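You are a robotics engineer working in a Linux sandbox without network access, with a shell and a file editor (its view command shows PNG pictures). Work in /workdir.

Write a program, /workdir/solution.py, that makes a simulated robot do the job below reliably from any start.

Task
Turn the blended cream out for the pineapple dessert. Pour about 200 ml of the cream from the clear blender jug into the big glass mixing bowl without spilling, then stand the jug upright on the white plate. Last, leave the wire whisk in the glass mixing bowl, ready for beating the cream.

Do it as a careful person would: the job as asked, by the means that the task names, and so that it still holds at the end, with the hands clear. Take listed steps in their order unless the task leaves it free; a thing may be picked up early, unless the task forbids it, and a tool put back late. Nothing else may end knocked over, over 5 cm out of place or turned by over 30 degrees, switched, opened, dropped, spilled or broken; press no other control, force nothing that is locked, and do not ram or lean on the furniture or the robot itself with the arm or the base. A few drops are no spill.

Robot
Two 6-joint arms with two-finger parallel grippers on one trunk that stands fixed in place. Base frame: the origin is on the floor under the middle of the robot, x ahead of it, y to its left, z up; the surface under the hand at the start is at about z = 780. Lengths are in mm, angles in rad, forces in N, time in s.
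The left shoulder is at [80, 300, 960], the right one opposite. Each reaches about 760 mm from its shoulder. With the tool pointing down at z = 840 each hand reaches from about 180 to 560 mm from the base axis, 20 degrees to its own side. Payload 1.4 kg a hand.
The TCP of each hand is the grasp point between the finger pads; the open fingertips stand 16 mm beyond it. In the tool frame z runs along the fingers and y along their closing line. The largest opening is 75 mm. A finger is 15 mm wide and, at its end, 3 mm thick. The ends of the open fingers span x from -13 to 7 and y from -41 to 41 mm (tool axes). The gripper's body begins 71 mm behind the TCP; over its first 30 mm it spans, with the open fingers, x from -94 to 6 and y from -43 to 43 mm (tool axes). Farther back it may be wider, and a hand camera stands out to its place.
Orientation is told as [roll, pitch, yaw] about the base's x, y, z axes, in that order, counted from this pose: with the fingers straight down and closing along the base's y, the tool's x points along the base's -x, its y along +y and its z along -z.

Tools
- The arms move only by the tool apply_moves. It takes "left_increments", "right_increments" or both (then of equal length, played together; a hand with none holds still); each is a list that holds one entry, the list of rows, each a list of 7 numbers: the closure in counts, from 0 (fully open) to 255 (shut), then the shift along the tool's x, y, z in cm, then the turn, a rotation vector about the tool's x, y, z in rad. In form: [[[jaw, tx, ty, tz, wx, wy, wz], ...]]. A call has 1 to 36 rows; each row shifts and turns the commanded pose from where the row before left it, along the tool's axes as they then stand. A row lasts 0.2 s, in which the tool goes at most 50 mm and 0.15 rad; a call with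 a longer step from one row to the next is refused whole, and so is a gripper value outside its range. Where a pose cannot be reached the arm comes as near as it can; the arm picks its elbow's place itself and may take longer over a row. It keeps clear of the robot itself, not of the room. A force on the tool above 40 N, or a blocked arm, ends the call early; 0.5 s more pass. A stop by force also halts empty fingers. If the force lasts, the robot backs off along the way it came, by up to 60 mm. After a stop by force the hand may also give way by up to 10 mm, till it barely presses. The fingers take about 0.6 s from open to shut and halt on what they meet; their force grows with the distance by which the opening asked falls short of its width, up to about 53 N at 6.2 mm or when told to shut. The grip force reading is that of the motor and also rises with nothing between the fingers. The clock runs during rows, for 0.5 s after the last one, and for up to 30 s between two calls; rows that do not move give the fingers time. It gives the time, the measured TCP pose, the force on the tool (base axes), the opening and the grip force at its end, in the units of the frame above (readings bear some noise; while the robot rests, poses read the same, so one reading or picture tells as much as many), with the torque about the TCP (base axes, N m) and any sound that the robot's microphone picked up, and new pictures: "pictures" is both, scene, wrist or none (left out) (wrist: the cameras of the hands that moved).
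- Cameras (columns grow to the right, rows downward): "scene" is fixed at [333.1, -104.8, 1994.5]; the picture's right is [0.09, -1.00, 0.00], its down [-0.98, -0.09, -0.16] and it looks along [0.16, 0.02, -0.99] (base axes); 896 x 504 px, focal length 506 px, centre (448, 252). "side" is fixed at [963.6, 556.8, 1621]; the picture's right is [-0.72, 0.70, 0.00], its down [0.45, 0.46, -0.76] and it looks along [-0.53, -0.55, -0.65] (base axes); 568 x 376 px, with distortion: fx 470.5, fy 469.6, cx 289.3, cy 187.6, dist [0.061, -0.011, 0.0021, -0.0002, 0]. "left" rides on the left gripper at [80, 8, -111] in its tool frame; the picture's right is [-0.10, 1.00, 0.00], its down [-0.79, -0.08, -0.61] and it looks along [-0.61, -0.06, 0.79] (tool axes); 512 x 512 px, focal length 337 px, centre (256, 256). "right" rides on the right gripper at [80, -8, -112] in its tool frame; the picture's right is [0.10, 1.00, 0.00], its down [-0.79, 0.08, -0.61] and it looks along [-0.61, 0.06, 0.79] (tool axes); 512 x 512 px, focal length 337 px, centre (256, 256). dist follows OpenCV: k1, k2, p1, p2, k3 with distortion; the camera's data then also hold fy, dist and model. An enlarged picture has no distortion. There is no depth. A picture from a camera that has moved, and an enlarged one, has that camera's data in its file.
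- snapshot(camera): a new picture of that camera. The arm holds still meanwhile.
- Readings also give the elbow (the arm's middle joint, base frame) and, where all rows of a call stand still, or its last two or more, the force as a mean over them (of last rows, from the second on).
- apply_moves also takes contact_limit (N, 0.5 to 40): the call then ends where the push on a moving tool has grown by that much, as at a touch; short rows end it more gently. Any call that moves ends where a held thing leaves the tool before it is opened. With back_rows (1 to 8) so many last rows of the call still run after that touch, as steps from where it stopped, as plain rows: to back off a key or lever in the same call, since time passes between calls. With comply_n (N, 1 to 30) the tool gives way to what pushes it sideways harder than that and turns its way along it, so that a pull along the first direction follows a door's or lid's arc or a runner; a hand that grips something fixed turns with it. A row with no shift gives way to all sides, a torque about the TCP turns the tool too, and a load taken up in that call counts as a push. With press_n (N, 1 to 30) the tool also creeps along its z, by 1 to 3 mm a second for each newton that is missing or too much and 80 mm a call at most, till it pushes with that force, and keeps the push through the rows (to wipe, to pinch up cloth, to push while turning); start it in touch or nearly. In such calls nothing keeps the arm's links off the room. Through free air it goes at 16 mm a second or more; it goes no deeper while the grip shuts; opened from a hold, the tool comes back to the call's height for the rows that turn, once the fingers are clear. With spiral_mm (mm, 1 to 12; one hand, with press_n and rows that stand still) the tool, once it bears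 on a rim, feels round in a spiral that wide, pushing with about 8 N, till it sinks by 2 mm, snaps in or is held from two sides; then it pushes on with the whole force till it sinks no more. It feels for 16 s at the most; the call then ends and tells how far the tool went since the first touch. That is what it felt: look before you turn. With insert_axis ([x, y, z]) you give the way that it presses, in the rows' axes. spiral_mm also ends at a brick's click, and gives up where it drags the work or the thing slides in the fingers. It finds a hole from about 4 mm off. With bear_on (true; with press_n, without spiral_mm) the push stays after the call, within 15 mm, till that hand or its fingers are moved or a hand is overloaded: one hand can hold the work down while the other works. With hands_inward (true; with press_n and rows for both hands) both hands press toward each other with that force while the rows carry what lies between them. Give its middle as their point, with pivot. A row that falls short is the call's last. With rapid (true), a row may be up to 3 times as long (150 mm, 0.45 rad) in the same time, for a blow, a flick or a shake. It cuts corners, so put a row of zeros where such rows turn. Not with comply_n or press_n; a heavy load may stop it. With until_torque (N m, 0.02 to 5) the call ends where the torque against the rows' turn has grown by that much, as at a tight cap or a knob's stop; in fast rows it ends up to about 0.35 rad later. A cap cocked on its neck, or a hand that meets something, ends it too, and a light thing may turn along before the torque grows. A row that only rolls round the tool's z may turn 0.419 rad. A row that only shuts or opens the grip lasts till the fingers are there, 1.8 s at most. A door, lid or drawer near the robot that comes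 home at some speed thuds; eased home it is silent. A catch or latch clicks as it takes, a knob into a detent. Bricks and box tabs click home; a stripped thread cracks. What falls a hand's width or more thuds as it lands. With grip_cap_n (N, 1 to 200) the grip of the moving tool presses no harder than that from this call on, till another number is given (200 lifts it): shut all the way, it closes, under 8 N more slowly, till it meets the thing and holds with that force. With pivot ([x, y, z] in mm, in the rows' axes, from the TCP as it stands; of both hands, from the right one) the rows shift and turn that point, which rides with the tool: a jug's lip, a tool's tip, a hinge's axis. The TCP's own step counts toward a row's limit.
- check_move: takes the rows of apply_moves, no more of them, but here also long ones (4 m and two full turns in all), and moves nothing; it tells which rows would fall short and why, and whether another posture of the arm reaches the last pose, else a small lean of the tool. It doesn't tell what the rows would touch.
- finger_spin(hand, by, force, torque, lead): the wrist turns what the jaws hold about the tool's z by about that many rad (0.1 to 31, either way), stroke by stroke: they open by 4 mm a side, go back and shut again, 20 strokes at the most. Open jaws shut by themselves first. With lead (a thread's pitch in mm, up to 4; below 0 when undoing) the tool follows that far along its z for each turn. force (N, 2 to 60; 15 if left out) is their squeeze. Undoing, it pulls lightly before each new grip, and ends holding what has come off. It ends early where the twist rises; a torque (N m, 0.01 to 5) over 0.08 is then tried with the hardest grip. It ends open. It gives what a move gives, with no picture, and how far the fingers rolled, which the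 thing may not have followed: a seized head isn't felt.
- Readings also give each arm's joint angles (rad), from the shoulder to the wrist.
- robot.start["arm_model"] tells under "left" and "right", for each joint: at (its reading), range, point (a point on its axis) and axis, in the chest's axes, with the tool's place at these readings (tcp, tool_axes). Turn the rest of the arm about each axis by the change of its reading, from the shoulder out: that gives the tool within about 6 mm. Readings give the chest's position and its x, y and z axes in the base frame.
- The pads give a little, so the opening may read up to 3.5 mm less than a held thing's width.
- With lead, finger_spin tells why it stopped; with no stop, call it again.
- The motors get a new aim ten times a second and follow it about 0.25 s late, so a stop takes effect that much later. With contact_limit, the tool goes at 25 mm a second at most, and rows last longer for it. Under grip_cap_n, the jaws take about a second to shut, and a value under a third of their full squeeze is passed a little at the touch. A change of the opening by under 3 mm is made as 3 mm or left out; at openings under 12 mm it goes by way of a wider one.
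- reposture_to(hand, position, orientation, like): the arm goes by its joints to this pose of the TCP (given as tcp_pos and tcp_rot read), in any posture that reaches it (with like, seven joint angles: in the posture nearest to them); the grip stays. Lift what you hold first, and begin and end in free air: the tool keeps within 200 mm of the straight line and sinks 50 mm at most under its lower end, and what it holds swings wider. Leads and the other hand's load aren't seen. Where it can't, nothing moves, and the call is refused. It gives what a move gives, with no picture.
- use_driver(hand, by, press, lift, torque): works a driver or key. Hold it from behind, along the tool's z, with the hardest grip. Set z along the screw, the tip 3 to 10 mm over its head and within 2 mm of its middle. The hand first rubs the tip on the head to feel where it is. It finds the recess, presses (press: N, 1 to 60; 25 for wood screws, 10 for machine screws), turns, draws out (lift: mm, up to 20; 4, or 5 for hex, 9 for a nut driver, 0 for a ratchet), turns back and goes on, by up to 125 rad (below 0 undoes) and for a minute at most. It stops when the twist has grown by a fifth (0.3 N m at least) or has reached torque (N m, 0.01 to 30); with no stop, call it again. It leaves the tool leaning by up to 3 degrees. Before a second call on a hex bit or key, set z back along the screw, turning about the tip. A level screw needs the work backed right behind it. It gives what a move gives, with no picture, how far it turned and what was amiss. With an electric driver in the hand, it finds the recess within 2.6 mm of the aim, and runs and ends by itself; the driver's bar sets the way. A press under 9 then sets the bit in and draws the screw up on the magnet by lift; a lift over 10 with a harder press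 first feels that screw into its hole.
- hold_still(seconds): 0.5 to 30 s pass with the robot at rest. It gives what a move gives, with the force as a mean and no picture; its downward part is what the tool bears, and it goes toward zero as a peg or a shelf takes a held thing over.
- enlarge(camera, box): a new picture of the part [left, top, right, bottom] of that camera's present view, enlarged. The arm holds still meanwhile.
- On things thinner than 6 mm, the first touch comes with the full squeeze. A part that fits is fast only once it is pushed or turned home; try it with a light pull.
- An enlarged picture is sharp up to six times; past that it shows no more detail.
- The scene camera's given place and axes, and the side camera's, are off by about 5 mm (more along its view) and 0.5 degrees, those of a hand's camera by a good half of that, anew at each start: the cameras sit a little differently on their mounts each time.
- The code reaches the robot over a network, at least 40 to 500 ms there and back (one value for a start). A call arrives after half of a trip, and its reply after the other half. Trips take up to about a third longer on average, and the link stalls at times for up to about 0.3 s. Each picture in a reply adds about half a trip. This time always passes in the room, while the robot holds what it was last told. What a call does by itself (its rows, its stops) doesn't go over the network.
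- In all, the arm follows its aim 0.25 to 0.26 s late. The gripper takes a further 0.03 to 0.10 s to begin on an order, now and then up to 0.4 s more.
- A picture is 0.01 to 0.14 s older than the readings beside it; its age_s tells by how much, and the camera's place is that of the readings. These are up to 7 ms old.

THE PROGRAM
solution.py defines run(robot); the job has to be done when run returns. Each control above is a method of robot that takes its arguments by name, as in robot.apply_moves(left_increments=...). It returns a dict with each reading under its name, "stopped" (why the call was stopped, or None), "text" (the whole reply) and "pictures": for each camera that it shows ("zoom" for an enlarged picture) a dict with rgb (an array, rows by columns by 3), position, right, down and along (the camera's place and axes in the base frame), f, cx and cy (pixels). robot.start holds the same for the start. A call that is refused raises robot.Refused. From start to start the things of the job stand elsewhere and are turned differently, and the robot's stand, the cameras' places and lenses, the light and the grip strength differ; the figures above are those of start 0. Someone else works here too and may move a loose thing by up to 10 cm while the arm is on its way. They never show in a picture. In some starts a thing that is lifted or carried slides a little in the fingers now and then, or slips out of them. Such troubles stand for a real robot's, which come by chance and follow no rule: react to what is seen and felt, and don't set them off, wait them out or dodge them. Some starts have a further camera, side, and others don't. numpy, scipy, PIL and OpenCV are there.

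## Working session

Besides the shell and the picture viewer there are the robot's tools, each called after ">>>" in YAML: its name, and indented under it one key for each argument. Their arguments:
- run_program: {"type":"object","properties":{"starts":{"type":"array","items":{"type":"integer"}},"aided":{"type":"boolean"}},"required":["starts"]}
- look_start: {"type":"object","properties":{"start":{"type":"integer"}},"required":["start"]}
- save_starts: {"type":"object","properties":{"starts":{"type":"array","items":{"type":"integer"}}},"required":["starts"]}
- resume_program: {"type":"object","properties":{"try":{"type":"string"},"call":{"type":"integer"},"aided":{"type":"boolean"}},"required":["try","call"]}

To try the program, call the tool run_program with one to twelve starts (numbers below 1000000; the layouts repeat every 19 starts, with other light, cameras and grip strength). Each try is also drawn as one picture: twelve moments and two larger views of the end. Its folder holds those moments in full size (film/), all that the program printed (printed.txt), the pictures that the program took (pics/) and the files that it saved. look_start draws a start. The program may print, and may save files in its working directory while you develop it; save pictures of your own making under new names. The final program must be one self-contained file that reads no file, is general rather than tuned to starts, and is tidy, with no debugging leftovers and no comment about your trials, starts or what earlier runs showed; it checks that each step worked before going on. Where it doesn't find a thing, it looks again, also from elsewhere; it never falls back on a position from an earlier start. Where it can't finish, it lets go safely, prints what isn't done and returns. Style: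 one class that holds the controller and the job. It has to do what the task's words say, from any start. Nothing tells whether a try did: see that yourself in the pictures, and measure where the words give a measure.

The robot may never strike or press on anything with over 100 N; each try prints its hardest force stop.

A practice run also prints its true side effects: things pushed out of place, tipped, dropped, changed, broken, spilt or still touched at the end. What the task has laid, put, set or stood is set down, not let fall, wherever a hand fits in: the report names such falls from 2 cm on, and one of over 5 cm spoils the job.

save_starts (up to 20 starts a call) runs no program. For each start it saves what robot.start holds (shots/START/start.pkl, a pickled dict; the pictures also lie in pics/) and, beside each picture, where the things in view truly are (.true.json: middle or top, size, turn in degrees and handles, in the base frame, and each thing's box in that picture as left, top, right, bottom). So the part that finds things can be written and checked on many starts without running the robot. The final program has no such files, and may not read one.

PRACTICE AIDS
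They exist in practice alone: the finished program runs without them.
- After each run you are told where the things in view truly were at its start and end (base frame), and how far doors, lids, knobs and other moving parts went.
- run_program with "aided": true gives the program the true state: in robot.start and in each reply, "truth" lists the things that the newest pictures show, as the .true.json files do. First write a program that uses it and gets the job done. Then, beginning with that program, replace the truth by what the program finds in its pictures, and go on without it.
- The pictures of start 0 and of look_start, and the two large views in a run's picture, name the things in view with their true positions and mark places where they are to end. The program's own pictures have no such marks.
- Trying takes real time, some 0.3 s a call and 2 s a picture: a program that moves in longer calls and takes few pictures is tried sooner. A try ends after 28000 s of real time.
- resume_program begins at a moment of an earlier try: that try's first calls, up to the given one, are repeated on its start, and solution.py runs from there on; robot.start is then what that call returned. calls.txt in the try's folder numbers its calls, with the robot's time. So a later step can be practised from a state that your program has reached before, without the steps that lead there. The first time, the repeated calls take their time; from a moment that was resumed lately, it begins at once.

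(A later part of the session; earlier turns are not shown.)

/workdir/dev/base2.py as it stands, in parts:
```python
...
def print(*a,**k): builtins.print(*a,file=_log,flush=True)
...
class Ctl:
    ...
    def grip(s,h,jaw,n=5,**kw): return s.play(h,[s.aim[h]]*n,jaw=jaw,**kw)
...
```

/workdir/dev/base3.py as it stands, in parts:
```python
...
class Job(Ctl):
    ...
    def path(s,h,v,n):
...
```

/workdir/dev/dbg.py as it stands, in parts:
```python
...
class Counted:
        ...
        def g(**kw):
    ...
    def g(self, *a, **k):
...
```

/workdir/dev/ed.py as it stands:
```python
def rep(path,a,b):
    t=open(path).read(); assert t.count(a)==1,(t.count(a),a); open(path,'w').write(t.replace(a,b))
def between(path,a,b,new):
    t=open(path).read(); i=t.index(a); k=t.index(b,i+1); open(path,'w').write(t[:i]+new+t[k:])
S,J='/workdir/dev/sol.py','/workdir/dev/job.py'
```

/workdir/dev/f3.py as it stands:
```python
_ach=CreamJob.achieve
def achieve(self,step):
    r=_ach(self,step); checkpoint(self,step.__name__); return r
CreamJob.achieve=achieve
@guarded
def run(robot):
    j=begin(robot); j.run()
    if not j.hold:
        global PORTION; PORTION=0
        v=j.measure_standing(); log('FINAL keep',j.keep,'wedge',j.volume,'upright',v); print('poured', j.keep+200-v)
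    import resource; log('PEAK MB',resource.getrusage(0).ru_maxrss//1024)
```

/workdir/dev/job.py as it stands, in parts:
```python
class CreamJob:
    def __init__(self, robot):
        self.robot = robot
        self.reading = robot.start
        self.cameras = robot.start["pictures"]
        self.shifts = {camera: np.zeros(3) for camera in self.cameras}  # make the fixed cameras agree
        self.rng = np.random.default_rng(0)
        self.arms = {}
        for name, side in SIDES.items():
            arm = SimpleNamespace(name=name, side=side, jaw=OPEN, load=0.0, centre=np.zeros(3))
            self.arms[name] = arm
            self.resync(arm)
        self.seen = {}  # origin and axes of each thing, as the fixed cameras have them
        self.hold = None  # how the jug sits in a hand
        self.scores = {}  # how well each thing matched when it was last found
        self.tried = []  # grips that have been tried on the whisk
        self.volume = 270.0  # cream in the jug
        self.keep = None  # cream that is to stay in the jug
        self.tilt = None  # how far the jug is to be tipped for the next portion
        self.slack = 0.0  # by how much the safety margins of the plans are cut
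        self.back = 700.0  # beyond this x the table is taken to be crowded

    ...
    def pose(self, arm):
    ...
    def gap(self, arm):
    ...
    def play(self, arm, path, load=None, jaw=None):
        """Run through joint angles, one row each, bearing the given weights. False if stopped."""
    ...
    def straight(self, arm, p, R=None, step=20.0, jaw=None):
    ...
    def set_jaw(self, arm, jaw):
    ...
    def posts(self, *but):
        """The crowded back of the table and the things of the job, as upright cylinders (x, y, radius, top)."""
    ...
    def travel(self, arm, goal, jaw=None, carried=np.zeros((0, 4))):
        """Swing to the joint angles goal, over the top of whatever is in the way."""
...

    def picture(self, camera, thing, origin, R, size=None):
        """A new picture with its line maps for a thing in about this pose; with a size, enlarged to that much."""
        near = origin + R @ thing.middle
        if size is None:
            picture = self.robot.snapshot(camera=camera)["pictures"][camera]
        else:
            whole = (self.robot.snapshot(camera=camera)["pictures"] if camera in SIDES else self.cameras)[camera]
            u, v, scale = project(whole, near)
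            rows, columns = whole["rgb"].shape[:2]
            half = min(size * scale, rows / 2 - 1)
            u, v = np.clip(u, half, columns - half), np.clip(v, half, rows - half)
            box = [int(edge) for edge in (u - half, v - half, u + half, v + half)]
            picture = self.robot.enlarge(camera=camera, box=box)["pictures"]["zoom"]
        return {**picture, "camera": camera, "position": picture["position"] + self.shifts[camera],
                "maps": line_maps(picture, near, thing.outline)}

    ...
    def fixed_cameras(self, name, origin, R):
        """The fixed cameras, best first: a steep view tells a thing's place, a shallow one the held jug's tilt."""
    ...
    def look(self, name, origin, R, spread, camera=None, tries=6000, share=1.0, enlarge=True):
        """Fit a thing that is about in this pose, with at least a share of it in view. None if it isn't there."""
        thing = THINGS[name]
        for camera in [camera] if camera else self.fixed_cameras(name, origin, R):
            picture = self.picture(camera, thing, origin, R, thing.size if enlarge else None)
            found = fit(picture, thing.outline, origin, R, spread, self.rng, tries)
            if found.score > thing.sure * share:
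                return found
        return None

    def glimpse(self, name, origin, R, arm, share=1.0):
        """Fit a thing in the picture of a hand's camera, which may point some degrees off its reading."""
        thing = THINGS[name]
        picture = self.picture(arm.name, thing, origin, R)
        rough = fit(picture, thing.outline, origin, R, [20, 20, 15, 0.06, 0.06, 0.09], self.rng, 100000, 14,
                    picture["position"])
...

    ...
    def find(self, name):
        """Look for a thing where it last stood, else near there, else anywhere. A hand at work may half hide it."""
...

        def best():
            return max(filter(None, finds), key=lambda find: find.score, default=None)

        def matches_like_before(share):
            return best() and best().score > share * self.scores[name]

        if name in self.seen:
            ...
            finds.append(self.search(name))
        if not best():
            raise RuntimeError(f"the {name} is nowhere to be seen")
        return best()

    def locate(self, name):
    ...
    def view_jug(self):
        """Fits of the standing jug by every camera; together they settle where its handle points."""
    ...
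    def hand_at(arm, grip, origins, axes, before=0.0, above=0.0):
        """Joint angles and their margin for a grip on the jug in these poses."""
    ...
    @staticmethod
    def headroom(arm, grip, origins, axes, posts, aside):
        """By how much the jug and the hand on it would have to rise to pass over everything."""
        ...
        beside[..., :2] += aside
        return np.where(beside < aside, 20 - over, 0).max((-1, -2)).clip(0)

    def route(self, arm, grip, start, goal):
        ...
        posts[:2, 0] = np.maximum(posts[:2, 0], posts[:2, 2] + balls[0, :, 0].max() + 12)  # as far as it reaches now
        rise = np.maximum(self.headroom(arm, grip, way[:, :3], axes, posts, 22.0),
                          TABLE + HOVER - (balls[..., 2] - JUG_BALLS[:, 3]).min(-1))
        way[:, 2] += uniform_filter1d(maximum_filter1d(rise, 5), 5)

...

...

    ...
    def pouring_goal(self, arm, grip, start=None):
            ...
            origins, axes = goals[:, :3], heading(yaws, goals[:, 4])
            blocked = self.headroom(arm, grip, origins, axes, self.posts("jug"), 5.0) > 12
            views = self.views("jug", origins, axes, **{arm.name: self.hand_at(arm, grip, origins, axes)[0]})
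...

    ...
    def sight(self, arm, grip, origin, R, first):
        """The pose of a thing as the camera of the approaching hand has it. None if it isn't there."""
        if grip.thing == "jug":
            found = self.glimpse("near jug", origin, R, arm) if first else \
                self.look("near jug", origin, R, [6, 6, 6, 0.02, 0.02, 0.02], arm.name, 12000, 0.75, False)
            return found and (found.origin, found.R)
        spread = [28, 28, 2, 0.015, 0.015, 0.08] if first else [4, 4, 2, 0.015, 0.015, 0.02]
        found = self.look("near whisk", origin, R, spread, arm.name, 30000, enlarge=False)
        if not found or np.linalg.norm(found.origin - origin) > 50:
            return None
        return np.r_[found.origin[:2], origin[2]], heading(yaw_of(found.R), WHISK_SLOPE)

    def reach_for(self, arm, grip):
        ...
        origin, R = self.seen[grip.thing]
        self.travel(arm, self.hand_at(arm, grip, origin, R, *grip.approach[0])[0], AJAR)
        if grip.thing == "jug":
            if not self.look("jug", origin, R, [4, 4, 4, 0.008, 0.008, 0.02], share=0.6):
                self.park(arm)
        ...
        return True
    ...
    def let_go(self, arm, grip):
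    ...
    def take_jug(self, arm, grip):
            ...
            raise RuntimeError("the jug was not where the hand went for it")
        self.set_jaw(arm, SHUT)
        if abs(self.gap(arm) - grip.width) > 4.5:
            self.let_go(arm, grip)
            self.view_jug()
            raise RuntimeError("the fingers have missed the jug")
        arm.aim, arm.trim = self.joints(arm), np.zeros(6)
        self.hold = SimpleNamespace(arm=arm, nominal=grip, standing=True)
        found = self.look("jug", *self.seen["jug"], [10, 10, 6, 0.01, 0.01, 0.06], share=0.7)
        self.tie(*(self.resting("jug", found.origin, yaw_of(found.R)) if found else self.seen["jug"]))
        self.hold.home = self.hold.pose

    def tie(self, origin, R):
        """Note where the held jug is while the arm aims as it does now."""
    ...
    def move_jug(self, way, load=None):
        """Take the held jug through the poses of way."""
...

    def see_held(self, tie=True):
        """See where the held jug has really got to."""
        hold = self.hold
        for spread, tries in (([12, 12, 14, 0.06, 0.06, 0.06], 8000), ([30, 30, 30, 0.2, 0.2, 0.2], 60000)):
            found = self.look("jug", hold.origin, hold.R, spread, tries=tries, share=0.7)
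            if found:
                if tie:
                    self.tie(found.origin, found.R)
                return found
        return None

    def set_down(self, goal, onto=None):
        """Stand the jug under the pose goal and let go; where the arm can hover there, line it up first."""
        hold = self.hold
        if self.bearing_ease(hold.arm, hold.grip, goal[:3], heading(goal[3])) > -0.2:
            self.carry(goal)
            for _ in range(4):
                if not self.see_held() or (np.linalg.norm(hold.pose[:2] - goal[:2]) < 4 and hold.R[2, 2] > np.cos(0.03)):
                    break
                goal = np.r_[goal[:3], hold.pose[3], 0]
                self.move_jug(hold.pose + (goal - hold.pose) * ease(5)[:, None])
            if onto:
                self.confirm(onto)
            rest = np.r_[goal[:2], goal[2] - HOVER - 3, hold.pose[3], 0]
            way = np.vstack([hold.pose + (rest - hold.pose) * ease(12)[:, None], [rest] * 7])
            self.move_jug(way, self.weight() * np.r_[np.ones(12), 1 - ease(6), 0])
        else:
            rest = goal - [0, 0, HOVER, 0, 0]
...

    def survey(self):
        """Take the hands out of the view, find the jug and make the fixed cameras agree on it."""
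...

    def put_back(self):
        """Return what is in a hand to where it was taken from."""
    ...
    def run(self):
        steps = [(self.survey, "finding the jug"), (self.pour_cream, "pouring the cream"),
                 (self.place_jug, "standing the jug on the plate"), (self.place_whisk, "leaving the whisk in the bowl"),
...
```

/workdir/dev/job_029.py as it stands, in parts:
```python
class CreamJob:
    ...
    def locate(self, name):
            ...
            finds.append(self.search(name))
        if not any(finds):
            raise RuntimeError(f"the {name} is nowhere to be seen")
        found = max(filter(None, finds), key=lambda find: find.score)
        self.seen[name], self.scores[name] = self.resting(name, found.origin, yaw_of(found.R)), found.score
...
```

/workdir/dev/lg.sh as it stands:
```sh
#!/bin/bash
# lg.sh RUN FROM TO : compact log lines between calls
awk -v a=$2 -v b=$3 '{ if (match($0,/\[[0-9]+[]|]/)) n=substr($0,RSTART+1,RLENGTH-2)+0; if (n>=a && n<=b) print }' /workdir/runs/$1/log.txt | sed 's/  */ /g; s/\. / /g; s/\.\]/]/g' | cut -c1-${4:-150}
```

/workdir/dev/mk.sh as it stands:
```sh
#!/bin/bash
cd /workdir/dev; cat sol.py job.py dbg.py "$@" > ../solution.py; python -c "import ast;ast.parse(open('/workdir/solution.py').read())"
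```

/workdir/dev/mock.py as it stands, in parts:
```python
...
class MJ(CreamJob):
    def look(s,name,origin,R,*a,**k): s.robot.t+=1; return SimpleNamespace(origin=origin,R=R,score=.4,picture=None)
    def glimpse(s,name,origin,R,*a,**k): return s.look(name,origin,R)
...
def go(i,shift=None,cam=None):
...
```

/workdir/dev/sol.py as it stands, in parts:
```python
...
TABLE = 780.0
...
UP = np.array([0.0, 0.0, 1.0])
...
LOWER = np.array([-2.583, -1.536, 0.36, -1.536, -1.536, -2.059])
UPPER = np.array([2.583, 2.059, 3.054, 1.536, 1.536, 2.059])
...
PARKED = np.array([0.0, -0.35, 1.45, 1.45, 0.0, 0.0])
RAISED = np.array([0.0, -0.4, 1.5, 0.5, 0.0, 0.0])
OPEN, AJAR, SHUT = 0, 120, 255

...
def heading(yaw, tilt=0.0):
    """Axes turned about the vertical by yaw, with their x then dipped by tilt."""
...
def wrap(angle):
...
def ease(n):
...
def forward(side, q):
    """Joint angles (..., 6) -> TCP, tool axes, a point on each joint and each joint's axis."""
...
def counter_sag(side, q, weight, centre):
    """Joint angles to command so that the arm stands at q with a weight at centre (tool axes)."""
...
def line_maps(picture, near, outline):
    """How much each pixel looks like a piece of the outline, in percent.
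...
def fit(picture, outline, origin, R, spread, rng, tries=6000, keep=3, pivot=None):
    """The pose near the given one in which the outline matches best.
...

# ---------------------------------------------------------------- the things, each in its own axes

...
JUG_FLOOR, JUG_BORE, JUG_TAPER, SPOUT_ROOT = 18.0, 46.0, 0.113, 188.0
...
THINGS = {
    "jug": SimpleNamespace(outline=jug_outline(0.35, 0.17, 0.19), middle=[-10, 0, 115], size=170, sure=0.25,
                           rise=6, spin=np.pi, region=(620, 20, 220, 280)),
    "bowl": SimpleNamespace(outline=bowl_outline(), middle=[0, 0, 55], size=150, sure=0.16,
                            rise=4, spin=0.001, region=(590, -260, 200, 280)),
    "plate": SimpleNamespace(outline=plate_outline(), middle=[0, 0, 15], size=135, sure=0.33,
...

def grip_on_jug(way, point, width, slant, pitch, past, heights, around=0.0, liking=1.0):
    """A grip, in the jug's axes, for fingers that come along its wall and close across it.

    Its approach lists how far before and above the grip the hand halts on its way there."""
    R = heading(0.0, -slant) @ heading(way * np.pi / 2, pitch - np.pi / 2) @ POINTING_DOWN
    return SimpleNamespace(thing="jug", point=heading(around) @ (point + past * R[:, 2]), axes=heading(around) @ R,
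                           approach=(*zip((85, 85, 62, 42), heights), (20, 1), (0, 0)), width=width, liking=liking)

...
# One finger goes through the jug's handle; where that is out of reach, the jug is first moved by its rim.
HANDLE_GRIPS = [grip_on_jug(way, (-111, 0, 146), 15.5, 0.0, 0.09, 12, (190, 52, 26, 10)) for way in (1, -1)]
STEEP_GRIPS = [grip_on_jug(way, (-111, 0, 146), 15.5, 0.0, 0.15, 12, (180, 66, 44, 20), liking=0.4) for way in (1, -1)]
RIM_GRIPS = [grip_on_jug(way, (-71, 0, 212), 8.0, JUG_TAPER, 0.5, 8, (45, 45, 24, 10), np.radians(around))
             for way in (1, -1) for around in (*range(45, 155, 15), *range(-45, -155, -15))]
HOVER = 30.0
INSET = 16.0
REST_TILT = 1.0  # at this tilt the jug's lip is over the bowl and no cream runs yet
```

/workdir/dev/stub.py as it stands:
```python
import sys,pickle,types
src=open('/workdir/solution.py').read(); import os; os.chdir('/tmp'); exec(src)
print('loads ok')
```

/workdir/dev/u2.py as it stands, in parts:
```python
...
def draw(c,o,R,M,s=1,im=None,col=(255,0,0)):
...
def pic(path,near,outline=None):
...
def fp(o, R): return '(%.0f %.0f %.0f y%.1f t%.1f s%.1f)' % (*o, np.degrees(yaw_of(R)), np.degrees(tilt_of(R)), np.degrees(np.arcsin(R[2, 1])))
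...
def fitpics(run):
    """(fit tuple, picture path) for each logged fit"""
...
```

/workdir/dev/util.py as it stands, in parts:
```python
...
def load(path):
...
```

View /tmp/a.png

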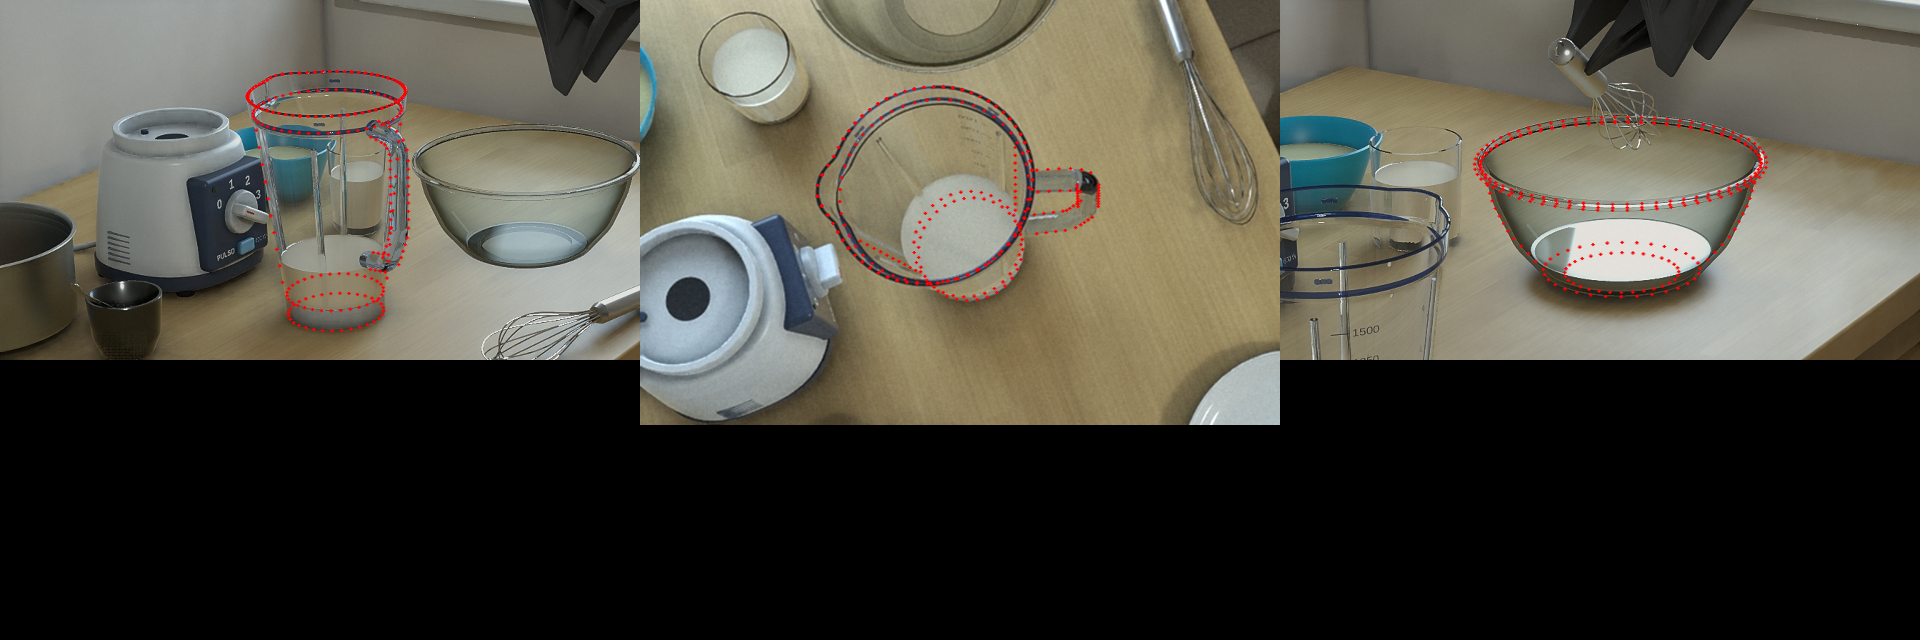

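>>> save_starts:
  starts: [2000,2001,2002,2003,2004,2005,2006,2007,2008,2009,2010,2011,2012,2013,2014,2015,2016,2017,2018,2019]

```text
shots/2000: start.pkl, pics/000_scene.true.json, pics/000_right.true.json, pics/000_left.true.json, pics/000_side.true.json
shots/2001: start.pkl, pics/000_scene.true.json, pics/000_right.true.json, pics/000_left.true.json, pics/000_side.true.json
shots/2002: start.pkl, pics/000_scene.true.json, pics/000_right.true.json, pics/000_left.true.json, pics/000_side.true.json
shots/2003: start.pkl, pics/000_scene.true.json, pics/000_right.true.json, pics/000_left.true.json, pics/000_side.true.json
shots/2004: start.pkl, pics/000_scene.true.json, pics/000_right.true.json, pics/000_left.true.json, pics/000_side.true.json
shots/2005: start.pkl, pics/000_scene.true.json, pics/000_right.true.json, pics/000_left.true.json, pics/000_side.true.json
shots/2006: start.pkl, pics/000_scene.true.json, pics/000_right.true.json, pics/000_left.true.json, pics/000_side.true.json
shots/2007: start.pkl, pics/000_scene.true.json, pics/000_right.true.json, pics/000_left.true.json, pics/000_side.true.json
shots/2008: start.pkl, pics/000_scene.true.json, pics/000_right.true.json, pics/000_left.true.json, pics/000_side.true.json
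shots/2009: start.pkl, pics/000_scene.true.json, pics/000_right.true.json, pics/000_left.true.json, pics/000_side.true.json
shots/2010: start.pkl, pics/000_scene.true.json, pics/000_right.true.json, pics/000_left.true.json, pics/000_side.true.json
shots/2011: start.pkl, pics/000_scene.true.json, pics/000_right.true.json, pics/000_left.true.json, pics/000_side.true.json
shots/2012: start.pkl, pics/000_scene.true.json, pics/000_right.true.json, pics/000_left.true.json, pics/000_side.true.json
shots/2013: start.pkl, pics/000_scene.true.json, pics/000_right.true.json, pics/000_left.true.json, pics/000_side.true.json
shots/2014: start.pkl, pics/000_scene.true.json, pics/000_right.true.json, pics/000_left.true.json, pics/000_side.true.json
shots/2015: start.pkl, pics/000_scene.true.json, pics/000_right.true.json, pics/000_left.true.json, pics/000_side.true.json
shots/2016: start.pkl, pics/000_scene.true.json, pics/000_right.true.json, pics/000_left.true.json, pics/000_side.true.json
shots/2017: start.pkl, pics/000_scene.true.json, pics/000_right.true.json, pics/000_left.true.json, pics/000_side.true.json
shots/2018: start.pkl, pics/000_scene.true.json, pics/000_right.true.json, pics/000_left.true.json, pics/000_side.true.json
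shots/2019: start.pkl, pics/000_scene.true.json, pics/000_right.true.json, pics/000_left.true.json, pics/000_side.true.json
```

>>> save_starts:
  starts: [2020,2021,2022,2023,2024,2025,2026,2027,2028,2029,2030,2031,2032,2033,2034,2035,2036,2037,2038,2039]

```text
shots/2020: start.pkl, pics/000_scene.true.json, pics/000_right.true.json, pics/000_left.true.json, pics/000_side.true.json
shots/2021: start.pkl, pics/000_scene.true.json, pics/000_right.true.json, pics/000_left.true.json, pics/000_side.true.json
shots/2022: start.pkl, pics/000_scene.true.json, pics/000_right.true.json, pics/000_left.true.json, pics/000_side.true.json
shots/2023: start.pkl, pics/000_scene.true.json, pics/000_right.true.json, pics/000_left.true.json, pics/000_side.true.json
shots/2024: start.pkl, pics/000_scene.true.json, pics/000_right.true.json, pics/000_left.true.json, pics/000_side.true.json
shots/2025: start.pkl, pics/000_scene.true.json, pics/000_right.true.json, pics/000_left.true.json, pics/000_side.true.json
shots/2026: start.pkl, pics/000_scene.true.json, pics/000_right.true.json, pics/000_left.true.json, pics/000_side.true.json
shots/2027: start.pkl, pics/000_scene.true.json, pics/000_right.true.json, pics/000_left.true.json, pics/000_side.true.json
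shots/2028: start.pkl, pics/000_scene.true.json, pics/000_right.true.json, pics/000_left.true.json, pics/000_side.true.json
shots/2029: start.pkl, pics/000_scene.true.json, pics/000_right.true.json, pics/000_left.true.json, pics/000_side.true.json
shots/2030: start.pkl, pics/000_scene.true.json, pics/000_right.true.json, pics/000_left.true.json, pics/000_side.true.json
shots/2031: start.pkl, pics/000_scene.true.json, pics/000_right.true.json, pics/000_left.true.json, pics/000_side.true.json
shots/2032: start.pkl, pics/000_scene.true.json, pics/000_right.true.json, pics/000_left.true.json, pics/000_side.true.json
shots/2033: start.pkl, pics/000_scene.true.json, pics/000_right.true.json, pics/000_left.true.json, pics/000_side.true.json
shots/2034: start.pkl, pics/000_scene.true.json, pics/000_right.true.json, pics/000_left.true.json, pics/000_side.true.json
shots/2035: start.pkl, pics/000_scene.true.json, pics/000_right.true.json, pics/000_left.true.json, pics/000_side.true.json
shots/2036: start.pkl, pics/000_scene.true.json, pics/000_right.true.json, pics/000_left.true.json, pics/000_side.true.json
shots/2037: start.pkl, pics/000_scene.true.json, pics/000_right.true.json, pics/000_left.true.json, pics/000_side.true.json
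shots/2038: start.pkl, pics/000_scene.true.json, pics/000_right.true.json, pics/000_left.true.json, pics/000_side.true.json
shots/2039: start.pkl, pics/000_scene.true.json, pics/000_right.true.json, pics/000_left.true.json, pics/000_side.true.json
```

>>> save_starts:
  starts: [2040,2041,2042,2043,2044,2045,2046,2047,2048,2049,2050,2051,2052,2053,2054,2055,2056,2057,2058,2059]

```text
shots/2040: start.pkl, pics/000_scene.true.json, pics/000_right.true.json, pics/000_left.true.json, pics/000_side.true.json
shots/2041: start.pkl, pics/000_scene.true.json, pics/000_right.true.json, pics/000_left.true.json, pics/000_side.true.json
shots/2042: start.pkl, pics/000_scene.true.json, pics/000_right.true.json, pics/000_left.true.json, pics/000_side.true.json
shots/2043: start.pkl, pics/000_scene.true.json, pics/000_right.true.json, pics/000_left.true.json, pics/000_side.true.json
shots/2044: start.pkl, pics/000_scene.true.json, pics/000_right.true.json, pics/000_left.true.json, pics/000_side.true.json
shots/2045: start.pkl, pics/000_scene.true.json, pics/000_right.true.json, pics/000_left.true.json, pics/000_side.true.json
shots/2046: start.pkl, pics/000_scene.true.json, pics/000_right.true.json, pics/000_left.true.json, pics/000_side.true.json
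shots/2047: start.pkl, pics/000_scene.true.json, pics/000_right.true.json, pics/000_left.true.json, pics/000_side.true.json
shots/2048: start.pkl, pics/000_scene.true.json, pics/000_right.true.json, pics/000_left.true.json, pics/000_side.true.json
shots/2049: start.pkl, pics/000_scene.true.json, pics/000_right.true.json, pics/000_left.true.json, pics/000_side.true.json
shots/2050: start.pkl, pics/000_scene.true.json, pics/000_right.true.json, pics/000_left.true.json, pics/000_side.true.json
shots/2051: start.pkl, pics/000_scene.true.json, pics/000_right.true.json, pics/000_left.true.json, pics/000_side.true.json
shots/2052: start.pkl, pics/000_scene.true.json, pics/000_right.true.json, pics/000_left.true.json, pics/000_side.true.json
shots/2053: start.pkl, pics/000_scene.true.json, pics/000_right.true.json, pics/000_left.true.json, pics/000_side.true.json
shots/2054: start.pkl, pics/000_scene.true.json, pics/000_right.true.json, pics/000_left.true.json, pics/000_side.true.json
shots/2055: start.pkl, pics/000_scene.true.json, pics/000_right.true.json, pics/000_left.true.json, pics/000_side.true.json
shots/2056: start.pkl, pics/000_scene.true.json, pics/000_right.true.json, pics/000_left.true.json, pics/000_side.true.json
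shots/2057: start.pkl, pics/000_scene.true.json, pics/000_right.true.json, pics/000_left.true.json, pics/000_side.true.json
shots/2058: start.pkl, pics/000_scene.true.json, pics/000_right.true.json, pics/000_left.true.json, pics/000_side.true.json
shots/2059: start.pkl, pics/000_scene.true.json, pics/000_right.true.json, pics/000_left.true.json, pics/000_side.true.json
```

```bash
cd /workdir; cat > dev/expo.py <<'E'
import glob,cv2,numpy as np,os
rows=[]
for d in sorted(glob.glob('/workdir/shots/*')):
    r={}
    for c in ('scene','side','left','right'):
        P=glob.glob(d+f'/pics/*_{c}.png')
        r[c]=cv2.imread(P[0]).mean() if P else -1
    rows.append((os.path.basename(d),r))
print(len(rows))
for c in ('scene','side','left','right'):
    v=sorted((round(r[c]),n) for n,r in rows); print(c,v[:4],v[-4:])
E
python dev/expo.py
```

```text
119
scene [(80, '2052'), (86, '2016'), (95, '15'), (97, '2004')] [(144, '2022'), (145, '25'), (147, '1004'), (175, '2017')]
side [(97, '1016'), (97, '2032'), (99, '2008'), (99, '36')] [(135, '2006'), (143, '1'), (144, '25'), (145, '11')]
left [(87, '2025'), (88, '1000'), (88, '2023'), (90, '2008')] [(130, '2017'), (130, '23'), (138, '1'), (148, '4')]
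right [(70, '33'), (82, '11'), (84, '2036'), (85, '2050')] [(134, '2012'), (136, '6'), (141, '13'), (145, '2058')]
```

```bash
cd /workdir/runs; grep -A1 "left the tool" */log.txt | grep -v "^--" | sed 's/  */ /g; s/; the commanded.*//; s/log.txt//; s/ F \[.*//' | cut -c1-150; /workdir/dev/lg.sh 037_start46 39 43 140; grep -h "has been moved\|not where" */log.txt | sort | uniq -c; grep -l "has been moved\|not where" */log.txt | tr '\n' ' '
```

```text
006_start3/:STOP stopped in row 10 (right hand): the held thing left the tool
006_start3/:fast t=30.3 z=1239.8 dp=[0. 0. 0.] q=[ 0.76 0.26 1.53 -0.55 -0.72 -0.36] dq=[-0.001 0. -0.001 0.001 0.001 0. ] F=[0.0, 0.4, -0.1] T=[0.01,
006_start3/- JUG [543.0, -45.0, 894.0] 13.0 3 [777.0, 1011.0] [[456.0, -64.0, 943.0]] {}
035_start1018/: !! call 40 stopped: stopped in row 8 (left hand): the held thing left the tool
035_start1018/- [40] left at [ 668. 127. 1148.] err [0. 0. 0.] [ 0. -0. 0.] lag 141 gap 0.0
037_start46/: !! call 42 stopped: stopped in row 14 (right hand): the held thing left the tool
037_start46/- ~~ call 42 heard: thud
039_start46/: !! call 229 stopped: stopped in row 11 (left hand): the held thing left the tool
039_start46/- [229] left at [584. 83. 862.] err [0. 0. 0.] [-0. 0. 0.] lag 0 gap 0.0
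 [39] right at [586 142 959] err [-3 7 16] [ 1.4 -2.2 1.2] lag 21 gap 39.8 F [-9.9, -5.6, 2.4]
 reach_for -> True
 [40] right at [588 142 959] err [-1 7 16] [ 1.2 -3.1 1.1] lag 21 gap 16.6 F [-6.7, -3.3, 1.5]
 [41] fit jug scene (695 77 778 y-21.5 t0.5 s-0.0) 0.326 d [ 4 6 -2] [-0 0.5 -3 ]
 fetch_jug -> [399 -39 899 y-30.0 t57.3]
 [41|82s] carry [399 -39 899 y-30.0 t57.3]
 !! call 42 stopped: stopped in row 14 (right hand): the held thing left the tool; the commanded pose is now the measured one
 ~~ call 42 heard: thud
 [42] right at [ 568 115 1152] err [ 0 -0 0] [ 0 0 -0] lag 133 gap 0.0 F [0.2, 0.8, 0.6]
 [42|87s] let_go right STEEP_GRIPS0
 !! RAISED the jug has slipped out of the fingers
      5   !! RAISED the bowl has been moved
     16   !! RAISED the jug was not where the hand went for it
     17   !! RAISED the whisk has been moved
029_start10/log.txt 029_start2/log.txt 030_start22/log.txt 030_start34/log.txt 030_start35/log.txt 030_start36/log.txt 033_start32/log.txt 035_start1017/log.txt 035_start1018/log.txt 035_start52/log.txt 037_start1001/log.txt 037_start58/log.txt 039_start46/log.txt 039_start58/log.txt 039_start65/log.txt 
```

```bash
cd /workdir/dev; cat > t21.py <<'E'
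exec(open('u2.py').read())
for d in sorted(glob.glob('/workdir/runs/03[3-9]_*/fits.pkl')):
    try: F=pickle.load(open(d,'rb'))
    except Exception: continue
    w=[(f[0],round(float(f[7]),2)) for f in F if f[1]=='jug' and list(f[4])[:3]==[30,30,30]]
    n=[round(float(f[7]),2) for f in F if f[1]=='jug' and list(f[4])[:3]==[12,12,14]]
    if w or (n and min(n)<.25): print(d[14:-9],w[:8],'narrow min',sorted(n)[:3])
th=THINGS['jug']; g=HANDLE_GRIPS[0]
for f,p in fitpics('039_start1015'): pass
F=pickle.load(open('/workdir/runs/039_start1015/fits.pkl','rb')); ims=[]
for call,n in ((119,146),(120,147),(124,152),(125,153)):
    f=[x for x in F if x[0]==call][0]; o,R=f[2],f[3]; c=pic(f'/workdir/runs/039_start1015/pics/{n}_zoom.png',o+R@th.middle,th.outline); c['position']=np.array(f[9]['position'])
    pv=o+R@g.point; t=time.time(); r=[fit(c,th.outline,pv-A@g.point,A,[25,25,25,.2,.2,.2],rng,60000) for A in R@heading(np.array([0,-.45,.45,-.9,.9]))]
    b=max(r,key=lambda x:x.score); print(call,[round(float(x.score),2) for x in r],fp(b.origin,b.R),'%.0fs'%(time.time()-t)); im=draw(c,b.origin,b.R,th.outline,480/c['rgb'].shape[1]); W=np.zeros((330,480,3),np.uint8); W[:im.shape[0]]=im[:330]; ims.append(W)
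cv2.imwrite('/tmp/a.png',np.hstack(ims)[...,::-1])
E
python t21.py
```

```text
033_start32 [] narrow min [0.21, 0.21, 0.21]
035_start1007 [] narrow min [0.24, 0.25, 0.25]
035_start1017 [] narrow min [0.24, 0.25, 0.26]
035_start48 [] narrow min [0.23, 0.23, 0.23]
037_start1005 [(72, 0.4)] narrow min [0.09, 0.17, 0.18]
039_start1015 [(121, 0.16), (122, 0.19), (126, 0.19), (130, 0.17), (131, 0.2)] narrow min [0.05, 0.06, 0.08]
039_start46 [] narrow min [0.23, 0.26, 0.26]
119 [0.17, 0.15, 0.34, 0.14, 0.37] (589 368 801 y-39.2 t11.5 s-14.0) 15s
120 [0.17, 0.11, 0.22, 0.1, 0.27] (589 365 799 y-38.5 t11.8 s-14.1) 15s
124 [0.18, 0.1, 0.26, 0.15, 0.36] (596 370 791 y-31.7 t1.6 s-11.1) 13s
125 [0.17, 0.16, 0.2, 0.13, 0.42] (594 371 793 y-30.4 t1.7 s-10.5) 13s
```

View /tmp/a.png

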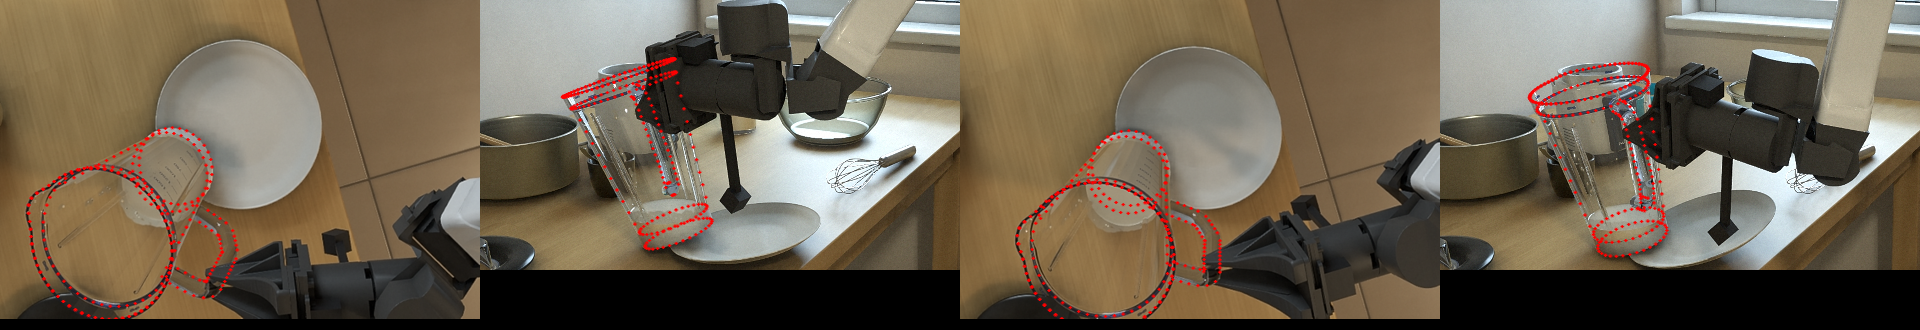

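```bash
cd /workdir/dev; cp sol.py sol_040.py; cp job.py job_040.py; python - <<'E'
from ed import *
# grips
rep(S,'def grip_on_jug(way, point, width, slant, pitch, past, heights, around=0.0, liking=1.0):','def grip_on_jug(way, point, width, snug, slant, pitch, heights, around=0.0, liking=1.0):')
rep(S,'''    Its approach lists how far before and above the grip the hand halts on its way there."""
    R = heading(0.0, -slant)''','''    The fingers' opening reads width on it, and no more than snug once they are far enough past it.
    The approach lists how far before and above the grip the hand halts on its way there."""
    R = heading(0.0, -slant)''')
rep(S,'(point + past * R[:, 2])','(point + 8 * R[:, 2])')
rep(S,'''approach=(*zip((85, 85, 62, 42), heights), (20, 1), (0, 0)), width=width, liking=liking)''','''approach=(*zip((81, 81, 58, 38), heights), (18, 2), (0, 0)),
                           width=width, snug=snug, liking=liking)''')
rep(S,'(-111, 0, 146), 15.5, 0.0, 0.09, 12, (190, 52, 26, 10))','(-111, 0, 141), 15.5, 15.65, 0.0, 0.09, (197, 57, 31, 14))')
rep(S,'(-111, 0, 146), 15.5, 0.0, 0.15, 12, (180, 66, 44, 20), liking=0.4)','(-111, 0, 141), 15.5, 15.65, 0.0, 0.15, (185, 71, 49, 22), liking=0.4)')
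rep(S,'8.0, JUG_TAPER, 0.5, 8, (45, 45, 24, 10)','8.0, np.inf, JUG_TAPER, 0.5, (45, 45, 24, 10)')
rep(S,'OPEN, AJAR, SHUT = 0, 120, 255','OPEN, AJAR, NARROW, SHUT = 0, 120, 153, 255')
rep(S,'HOVER = 30.0\n','HOVER = 30.0\nCRUISE = 45.0\n')
rep(J,'''        self.set_jaw(arm, SHUT)
        if abs(self.gap(arm) - grip.width) > 4.5:
            self.let_go(arm, grip)
            self.view_jug()
            raise RuntimeError("the fingers have missed the jug")
''','''        self.set_jaw(arm, SHUT)
        for _ in range(3):
            if grip.snug < self.gap(arm) < grip.width + 4.5:  # held by the very tips: go in farther
                p, R = forward(arm.side, arm.aim)[:2]
                self.set_jaw(arm, NARROW)
                self.straight(arm, p + 8 * R[:, 2] - 2 * UP, step=4)
                self.set_jaw(arm, SHUT)
        if abs(self.gap(arm) - grip.width) > 4.5 or self.gap(arm) > grip.snug + 0.7:
            self.let_go(arm, grip)
            self.view_jug()
            raise RuntimeError("the fingers have no good hold on the jug")
''')
# carrying height
rep(J,'def headroom(arm, grip, origins, axes, posts, aside):','def headroom(arm, grip, origins, axes, posts, aside, above):')
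rep(J,'np.where(beside < aside, 20 - over, 0)','np.where(beside < aside, above - over, 0)')
rep(J,'''posts, 22.0),
                          TABLE + HOVER - ''','''posts, 22.0, cruise),
                          TABLE + cruise - ''')
rep(J,'''        rise = np.maximum(self.headroom''','''        cruise = CRUISE - 120 * self.slack
        rise = np.maximum(self.headroom''')
rep(J,'self.posts("jug"), 5.0) > 12','self.posts("jug"), 5.0, 8.0) > 0')
# seeing the held jug
between(J,'    def see_held(','    def set_down(','''    def see_held(self, tie=True):
        """See where the held jug has really got to. If it matches badly, it may have slid or swivelled."""
        hold = self.hold
        found = self.look("jug", hold.origin, hold.R, [12, 12, 14, 0.06, 0.06, 0.06], tries=8000, share=0.7)
        if not found or found.score < 0.55 * hold.score:
            pivot, finds = hold.origin + hold.R @ hold.nominal.point, [found]
            for R in hold.R @ heading(np.array([0.0, -0.45, 0.45, -0.9, 0.9])):
                finds.append(self.look("jug", pivot - R @ hold.nominal.point, R, [25, 25, 25, 0.2, 0.2, 0.2], tries=60000))
                if best_of(finds) and best_of(finds).score > 0.8 * hold.score:
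                    break
            found = best_of(finds)
        if found:
            hold.score = found.score
            if tie:
                self.tie(found.origin, found.R)
        return found

''')
rep(J,'SimpleNamespace(arm=arm, nominal=grip, standing=True)','SimpleNamespace(arm=arm, nominal=grip, standing=True, score=self.scores["jug"])')
rep(S,'# ---------------------------------------------------------------- the things,','''def best_of(finds):
    return max(filter(None, finds), key=lambda find: find.score, default=None)


# ---------------------------------------------------------------- the things,''')
rep(J,'''        def best():
            return max(filter(None, finds), key=lambda find: find.score, default=None)

        def matches_like_before(share):
            return best() and best().score > share * self.scores[name]
''','''        def matches_like_before(share):
            return best_of(finds) and best_of(finds).score > share * self.scores[name]
''')
rep(J,'''        if not best():
            raise RuntimeError(f"the {name} is nowhere to be seen")
        return best()''','''        if not any(finds):
            raise RuntimeError(f"the {name} is nowhere to be seen")
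        return best_of(finds)''')
between(J,'            for _ in range(4):\n                if not self.see_held() or','            if onto:','''            for _ in range(4):
                if not self.see_held():
                    break
                astray = np.linalg.norm(hold.pose[:2] - goal[:2])
                if astray > 50 or hold.R[2, 2] < np.cos(0.25) or abs(wrap(hold.pose[3] - goal[3])) > 0.3:
                    raise RuntimeError("the jug has shifted in the fingers")
                if astray < 4 and hold.R[2, 2] > np.cos(0.03):
                    break
                goal = np.r_[goal[:3], hold.pose[3], 0]
                self.move_jug(hold.pose + (goal - hold.pose) * ease(5)[:, None])
''')
# alignment for each thing
rep(J,'''        self.shifts = {camera: np.zeros(3) for camera in self.cameras}  # make the fixed cameras agree
''','''        self.shifts = {key: np.zeros(3) for key in product(THINGS, self.cameras)}  # make the fixed cameras agree
''')
rep(J,'''    def picture(self, camera, thing, origin, R, size=None):''','''    def picture(self, camera, name, origin, R, size=None):''')
rep(J,'''        near = origin + R @ thing.middle
''','''        near = origin + R @ THINGS[name].middle
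''')
rep(J,'''self.shifts[camera],
                "maps": line_maps(picture, near, thing.outline)}''','''self.shifts[name, camera],
                "maps": line_maps(picture, near, THINGS[name].outline)}''')
t=open(J).read(); assert t.count('self.picture(camera, thing,')==2 and t.count('self.picture(arm.name, thing,')==1
open(J,'w').write(t.replace('self.picture(camera, thing,','self.picture(camera, name,').replace('self.picture(arm.name, thing,','self.picture(arm.name, name,'))
between(J,'    def survey(self):','    def put_back(','''    def align(self, name):
        """Find a thing and shift the fixed cameras so that they agree on where it is."""
        self.shifts.update({(name, camera): self.shifts["jug", camera].copy() for camera in self.cameras})
        self.locate(name)
        origin, R = self.seen[name]
        for camera in self.fixed_cameras(name, origin, R):
            found = self.look(name, origin, R, [14, 14, 12, 0.008, 0.008, 0.03], camera, 20000)
            if found:
                self.shifts[name, camera] += origin - found.origin

    def survey(self):
        """Take the hands out of the view and find the things of the job."""
        for arm in self.arms.values():
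            if arm.jaw == OPEN:
                self.straight(arm, arm.command[0] + [-40, 0, 70], step=45, jaw=AJAR)
            self.play(arm, arm.aim + (PARKED - arm.aim) * ease(12)[:, None])
        self.align("jug")
        self.back = max(self.back, self.seen["jug"][0][0] + 50)
        for name in ("bowl", "plate"):
            self.align(name)
        with suppress(RuntimeError):
            self.align("whisk")

''')
rep(J,'(self.survey, "finding the jug")','(self.survey, "finding the things")')
E
grep -n "self.picture(" job.py; (timeout 550 python mock.py | cut -c1-150)
```

```text
157:            picture = self.picture(camera, name, origin, R, thing.size if enlarge else None)
166:        picture = self.picture(arm.name, name, origin, R)
195:        picture = self.picture(camera, name, centre, R, None if camera in SIDES else half_y + thing.size - 80)
0  taker+ down(550,-125,-100) takel+ down(468,302,-119) whiskr5y108 V73 t271 n80 m0.09 sag42 c(80, 'park') cpu2 
1  taker+ down(494,236,20) whiskr2y77 V73 t219 n62 m0.09 sag68 c(65, 'carry_whisk') cpu1 
2  takel- down!(650,25,90) taker- down(575,0,70) takel- down(570,210,100) whiskr7y118 V73 t319 n97 m0.09 sag65 c(41, 'park') cpu5 
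3  takel- down(575,100,110) taker- down(550,75,80) takel- down(533,309,105) whiskr5y112 V73 t322 n97 m0.09 sag70 c(74, 'park') cpu5 
4  taker- down(482,248,80) whiskr5y98 V73 t220 n63 m0.01 sag64 c(58, 'carry_whisk') cpu2 
5  taker+ down(550,25,-90) takel+ down(457,320,-105) whiskr5y-118 V73 t269 n79 m0.09 sag49 c(75, 'park') cpu2 
6  taker+ down(481,249,25) whiskr5y114 V73 t220 n63 m0.09 sag64 c(89, 'park') cpu1 
7  takelRIM down(575,25,110) taker- down(575,0,70) takel- down(629,239,119) whiskr2y-87 V73 t317 n96 m0.09 sag68 c(37, 'carry_whisk') cpu10 
8  taker+S down!(575,175,-50) takel+ down(502,357,-105) whiskr2y-67 V73 t264 n78 m0.09 sag49 c(26, 'carry_whisk') cpu2 
9  taker- down(575,-100,59) takel- down(518,316,105) whiskl9y-105 whiskr15y122 V73 t324 n99 m0.09 sag59 c(38, 'carry_whisk') cpu4 
10  takel+ down(459,363,-105) whiskr5y-108 V73 t217 n62 m0.09 sag56 c(68, 'carry_whisk') cpu1 
11  takelRIM down(600,175,119) taker- down(600,125,70) takel- down(494,347,105) whiskr15y-114 V73 t318 n96 m0.09 sag69 c(39, 'park') cpu7 
12  taker+ down(600,-50,-100) takel+ down(588,282,-119) whiskr7y-118 V73 t270 n79 m0.09 sag49 c(45, 'park') cpu2 
13  taker- down(442,204,170) whiskr5y-118 V73 t220 n63 m0.09 sag59 c(69, 'carry_whisk') cpu1 
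14  taker- down!(675,125,100) takel- down(556,293,110) whiskr18y-90 V73 t267 n79 m0.09 sag47 c(23, 'carry_whisk') cpu2 
15  taker- down(525,150,80) takel- down(461,344,105) whiskr5y98 V73 t271 n80 m0.09 sag67 c(81, 'park') cpu2 
16  takel+ down!(575,25,-90) taker+ down(575,25,-90) takel+ down(571,275,-119) whiskr7y-108 V73 t315 n95 m0.09 sag52 c(44, 'park') cpu5 
17  takel+ down!(600,-100,-100) taker+ down(600,-100,-100) takel+ down(482,307,-119) whiskr2y-87 V73 t318 n95 m0.09 sag49 c(60, 'carry_whisk') cpu5 
18  taker+ down(550,25,-90) takel+ down(485,338,-105) whiskr5y-108 V73 t270 n79 m0.09 sag49 c(75, 'park') cpu2 
```

```bash
cd /workdir/dev; sed -i "s/def look(s,name,origin,R,\*a,\*\*k): s.robot.t+=1; return SimpleNamespace(origin=origin,R=R,score=.4,picture=None)/def look(s,name,origin,R,*a,**k): s.robot.t+=1; return SimpleNamespace(origin=origin,R=R,score=.4,picture=None)/" mock.py; cat > t22.py <<'E'
__name__='x'; exec(open('mock.py').read())
_p=MJ.play
def play(s,arm,path,load=None,jaw=None):
    path=np.array(path); c=counter_sag(arm.side,path,np.broadcast_to(arm.load if load is None else load,len(path)),arm.centre); m=np.minimum(c-LOWER,UPPER-c)
    if m.min()<.06: print('  ',sys._getframe(2).f_code.co_name,len(path),np.unravel_index(m.argmin(),m.shape),m.min().round(2),path[m.min(1).argmin()])
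    return _p(s,arm,path,load,jaw)
MJ.play=play
print(go(4)[1])
E
python t22.py; (timeout 520 python mp.py 0 6 > /tmp/mp0.txt &  timeout 520 python mp.py 1 6 > /tmp/mp1.txt; wait); cut -c1-170 /tmp/mp0.txt /tmp/mp1.txt
```

```text
4  taker- down(482,248,80) whiskr5y98 V73 t220 n63 m0.01 sag64 c(999, '') cpu2 carry 28 (np.int64(13), np.int64(4)) 0.0 [ 0.88  0.08  1.91  0.42 -1.4
True 2 [ 22. -23.]  NP:t_at_the_jug takel- down!(650,0,59) taker- down(675,25,59) takel- down(578,200,115) whiskr7y118 V73 t319 n96 m0.09 sag70 c(41, 'park') cpu5 
True 8 [ 23. -19.]  NP:t_at_the_jug taker+S down!(625,150,-50) takel+ down(519,335,-119) whiskr18y-90 V73 t270 n78 m0.09 sag51 c(22, 'carry_whisk') cpu3 
True 14 [13. -6.]  NP:t_at_the_jug taker-S down(625,0,59) takel- down(570,291,105) whiskr18y92 V73 t275 n79 m0.07 sag66 c(15, 'carry_whisk') cpu2 
True 14 [ 2. -8.]  NP:t_at_the_jug taker- down!(675,125,100) takel- down(555,286,119) whiskr18y-90 V73 t271 n79 m0.09 sag51 c(16, 'carry_whisk') cpu2 
True 14 [  9. -18.]  taker- NP:s_the_jug_on down!(675,50,90) takel- down(558,267,100) whiskr18y-90 V73 t268 n79 m0.09 sag47 c(10, 'carry_whisk') cpu2 
0 of 60
True 11 [-1.  3.]  takelRIM down(600,100,-119) takel+ down(575,125,-130) takel+ down(575,125,-119) takel+ down(477,341,-105) whiskr7y-108 V73 t366 n114 m0.09 sag68 c(44, 
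True 11 [5. 5.]  takelRIM NP:s_the_jug_on down(600,125,119) taker- down(575,150,80) takel- down(505,350,110) whiskr15y-94 V73 t316 n96 m0.09 sag68 c(41, 'park') cpu8 
0 of 54
```

```bash
cd /workdir/dev; python - <<'E'
from ed import *
rep(J,'''            arm = SimpleNamespace(name=name, side=side, jaw=OPEN, load=0.0, centre=np.zeros(3))
''','''            arm = SimpleNamespace(name=name, side=side, jaw=OPEN, load=0.0, centre=np.zeros(3),
                                  dazzled=self.cameras[name]["rgb"].mean() > 195)  # its camera is overexposed
''')
between(J,'''        if grip.thing == "jug":
            found = self.glimpse(''','        spread = [28','''        if grip.thing == "jug":
            share = 0.2 if arm.dazzled else 1.0
            if first:
                found = self.glimpse("near jug", origin, R, arm, share)
            else:
                found = self.look("near jug", origin, R, [6, 6, 6, 0.02, 0.02, 0.02], arm.name, 12000, 0.75 * share, False)
            return found and (found.origin, found.R)
        if arm.dazzled:
            return origin, R  # steel does not show to it; wide open fingers make up for that
''')
rep(J,'''        self.travel(arm, self.hand_at(arm, grip, origin, R, *grip.approach[0])[0], AJAR)
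''','''        self.travel(arm, self.hand_at(arm, grip, origin, R, *grip.approach[0])[0],
                    OPEN if arm.dazzled and grip.thing == "whisk" else AJAR)
''')
E
./mk.sh f3.py; python stub.py; python mock.py 8 | cut -c1-150
```

```text
loads ok
8  taker+S down!(575,175,-50) takel+ down(502,357,-105) whiskr2y-67 V73 t264 n78 m0.09 sag49 c(26, 'carry_whisk') cpu2 
```

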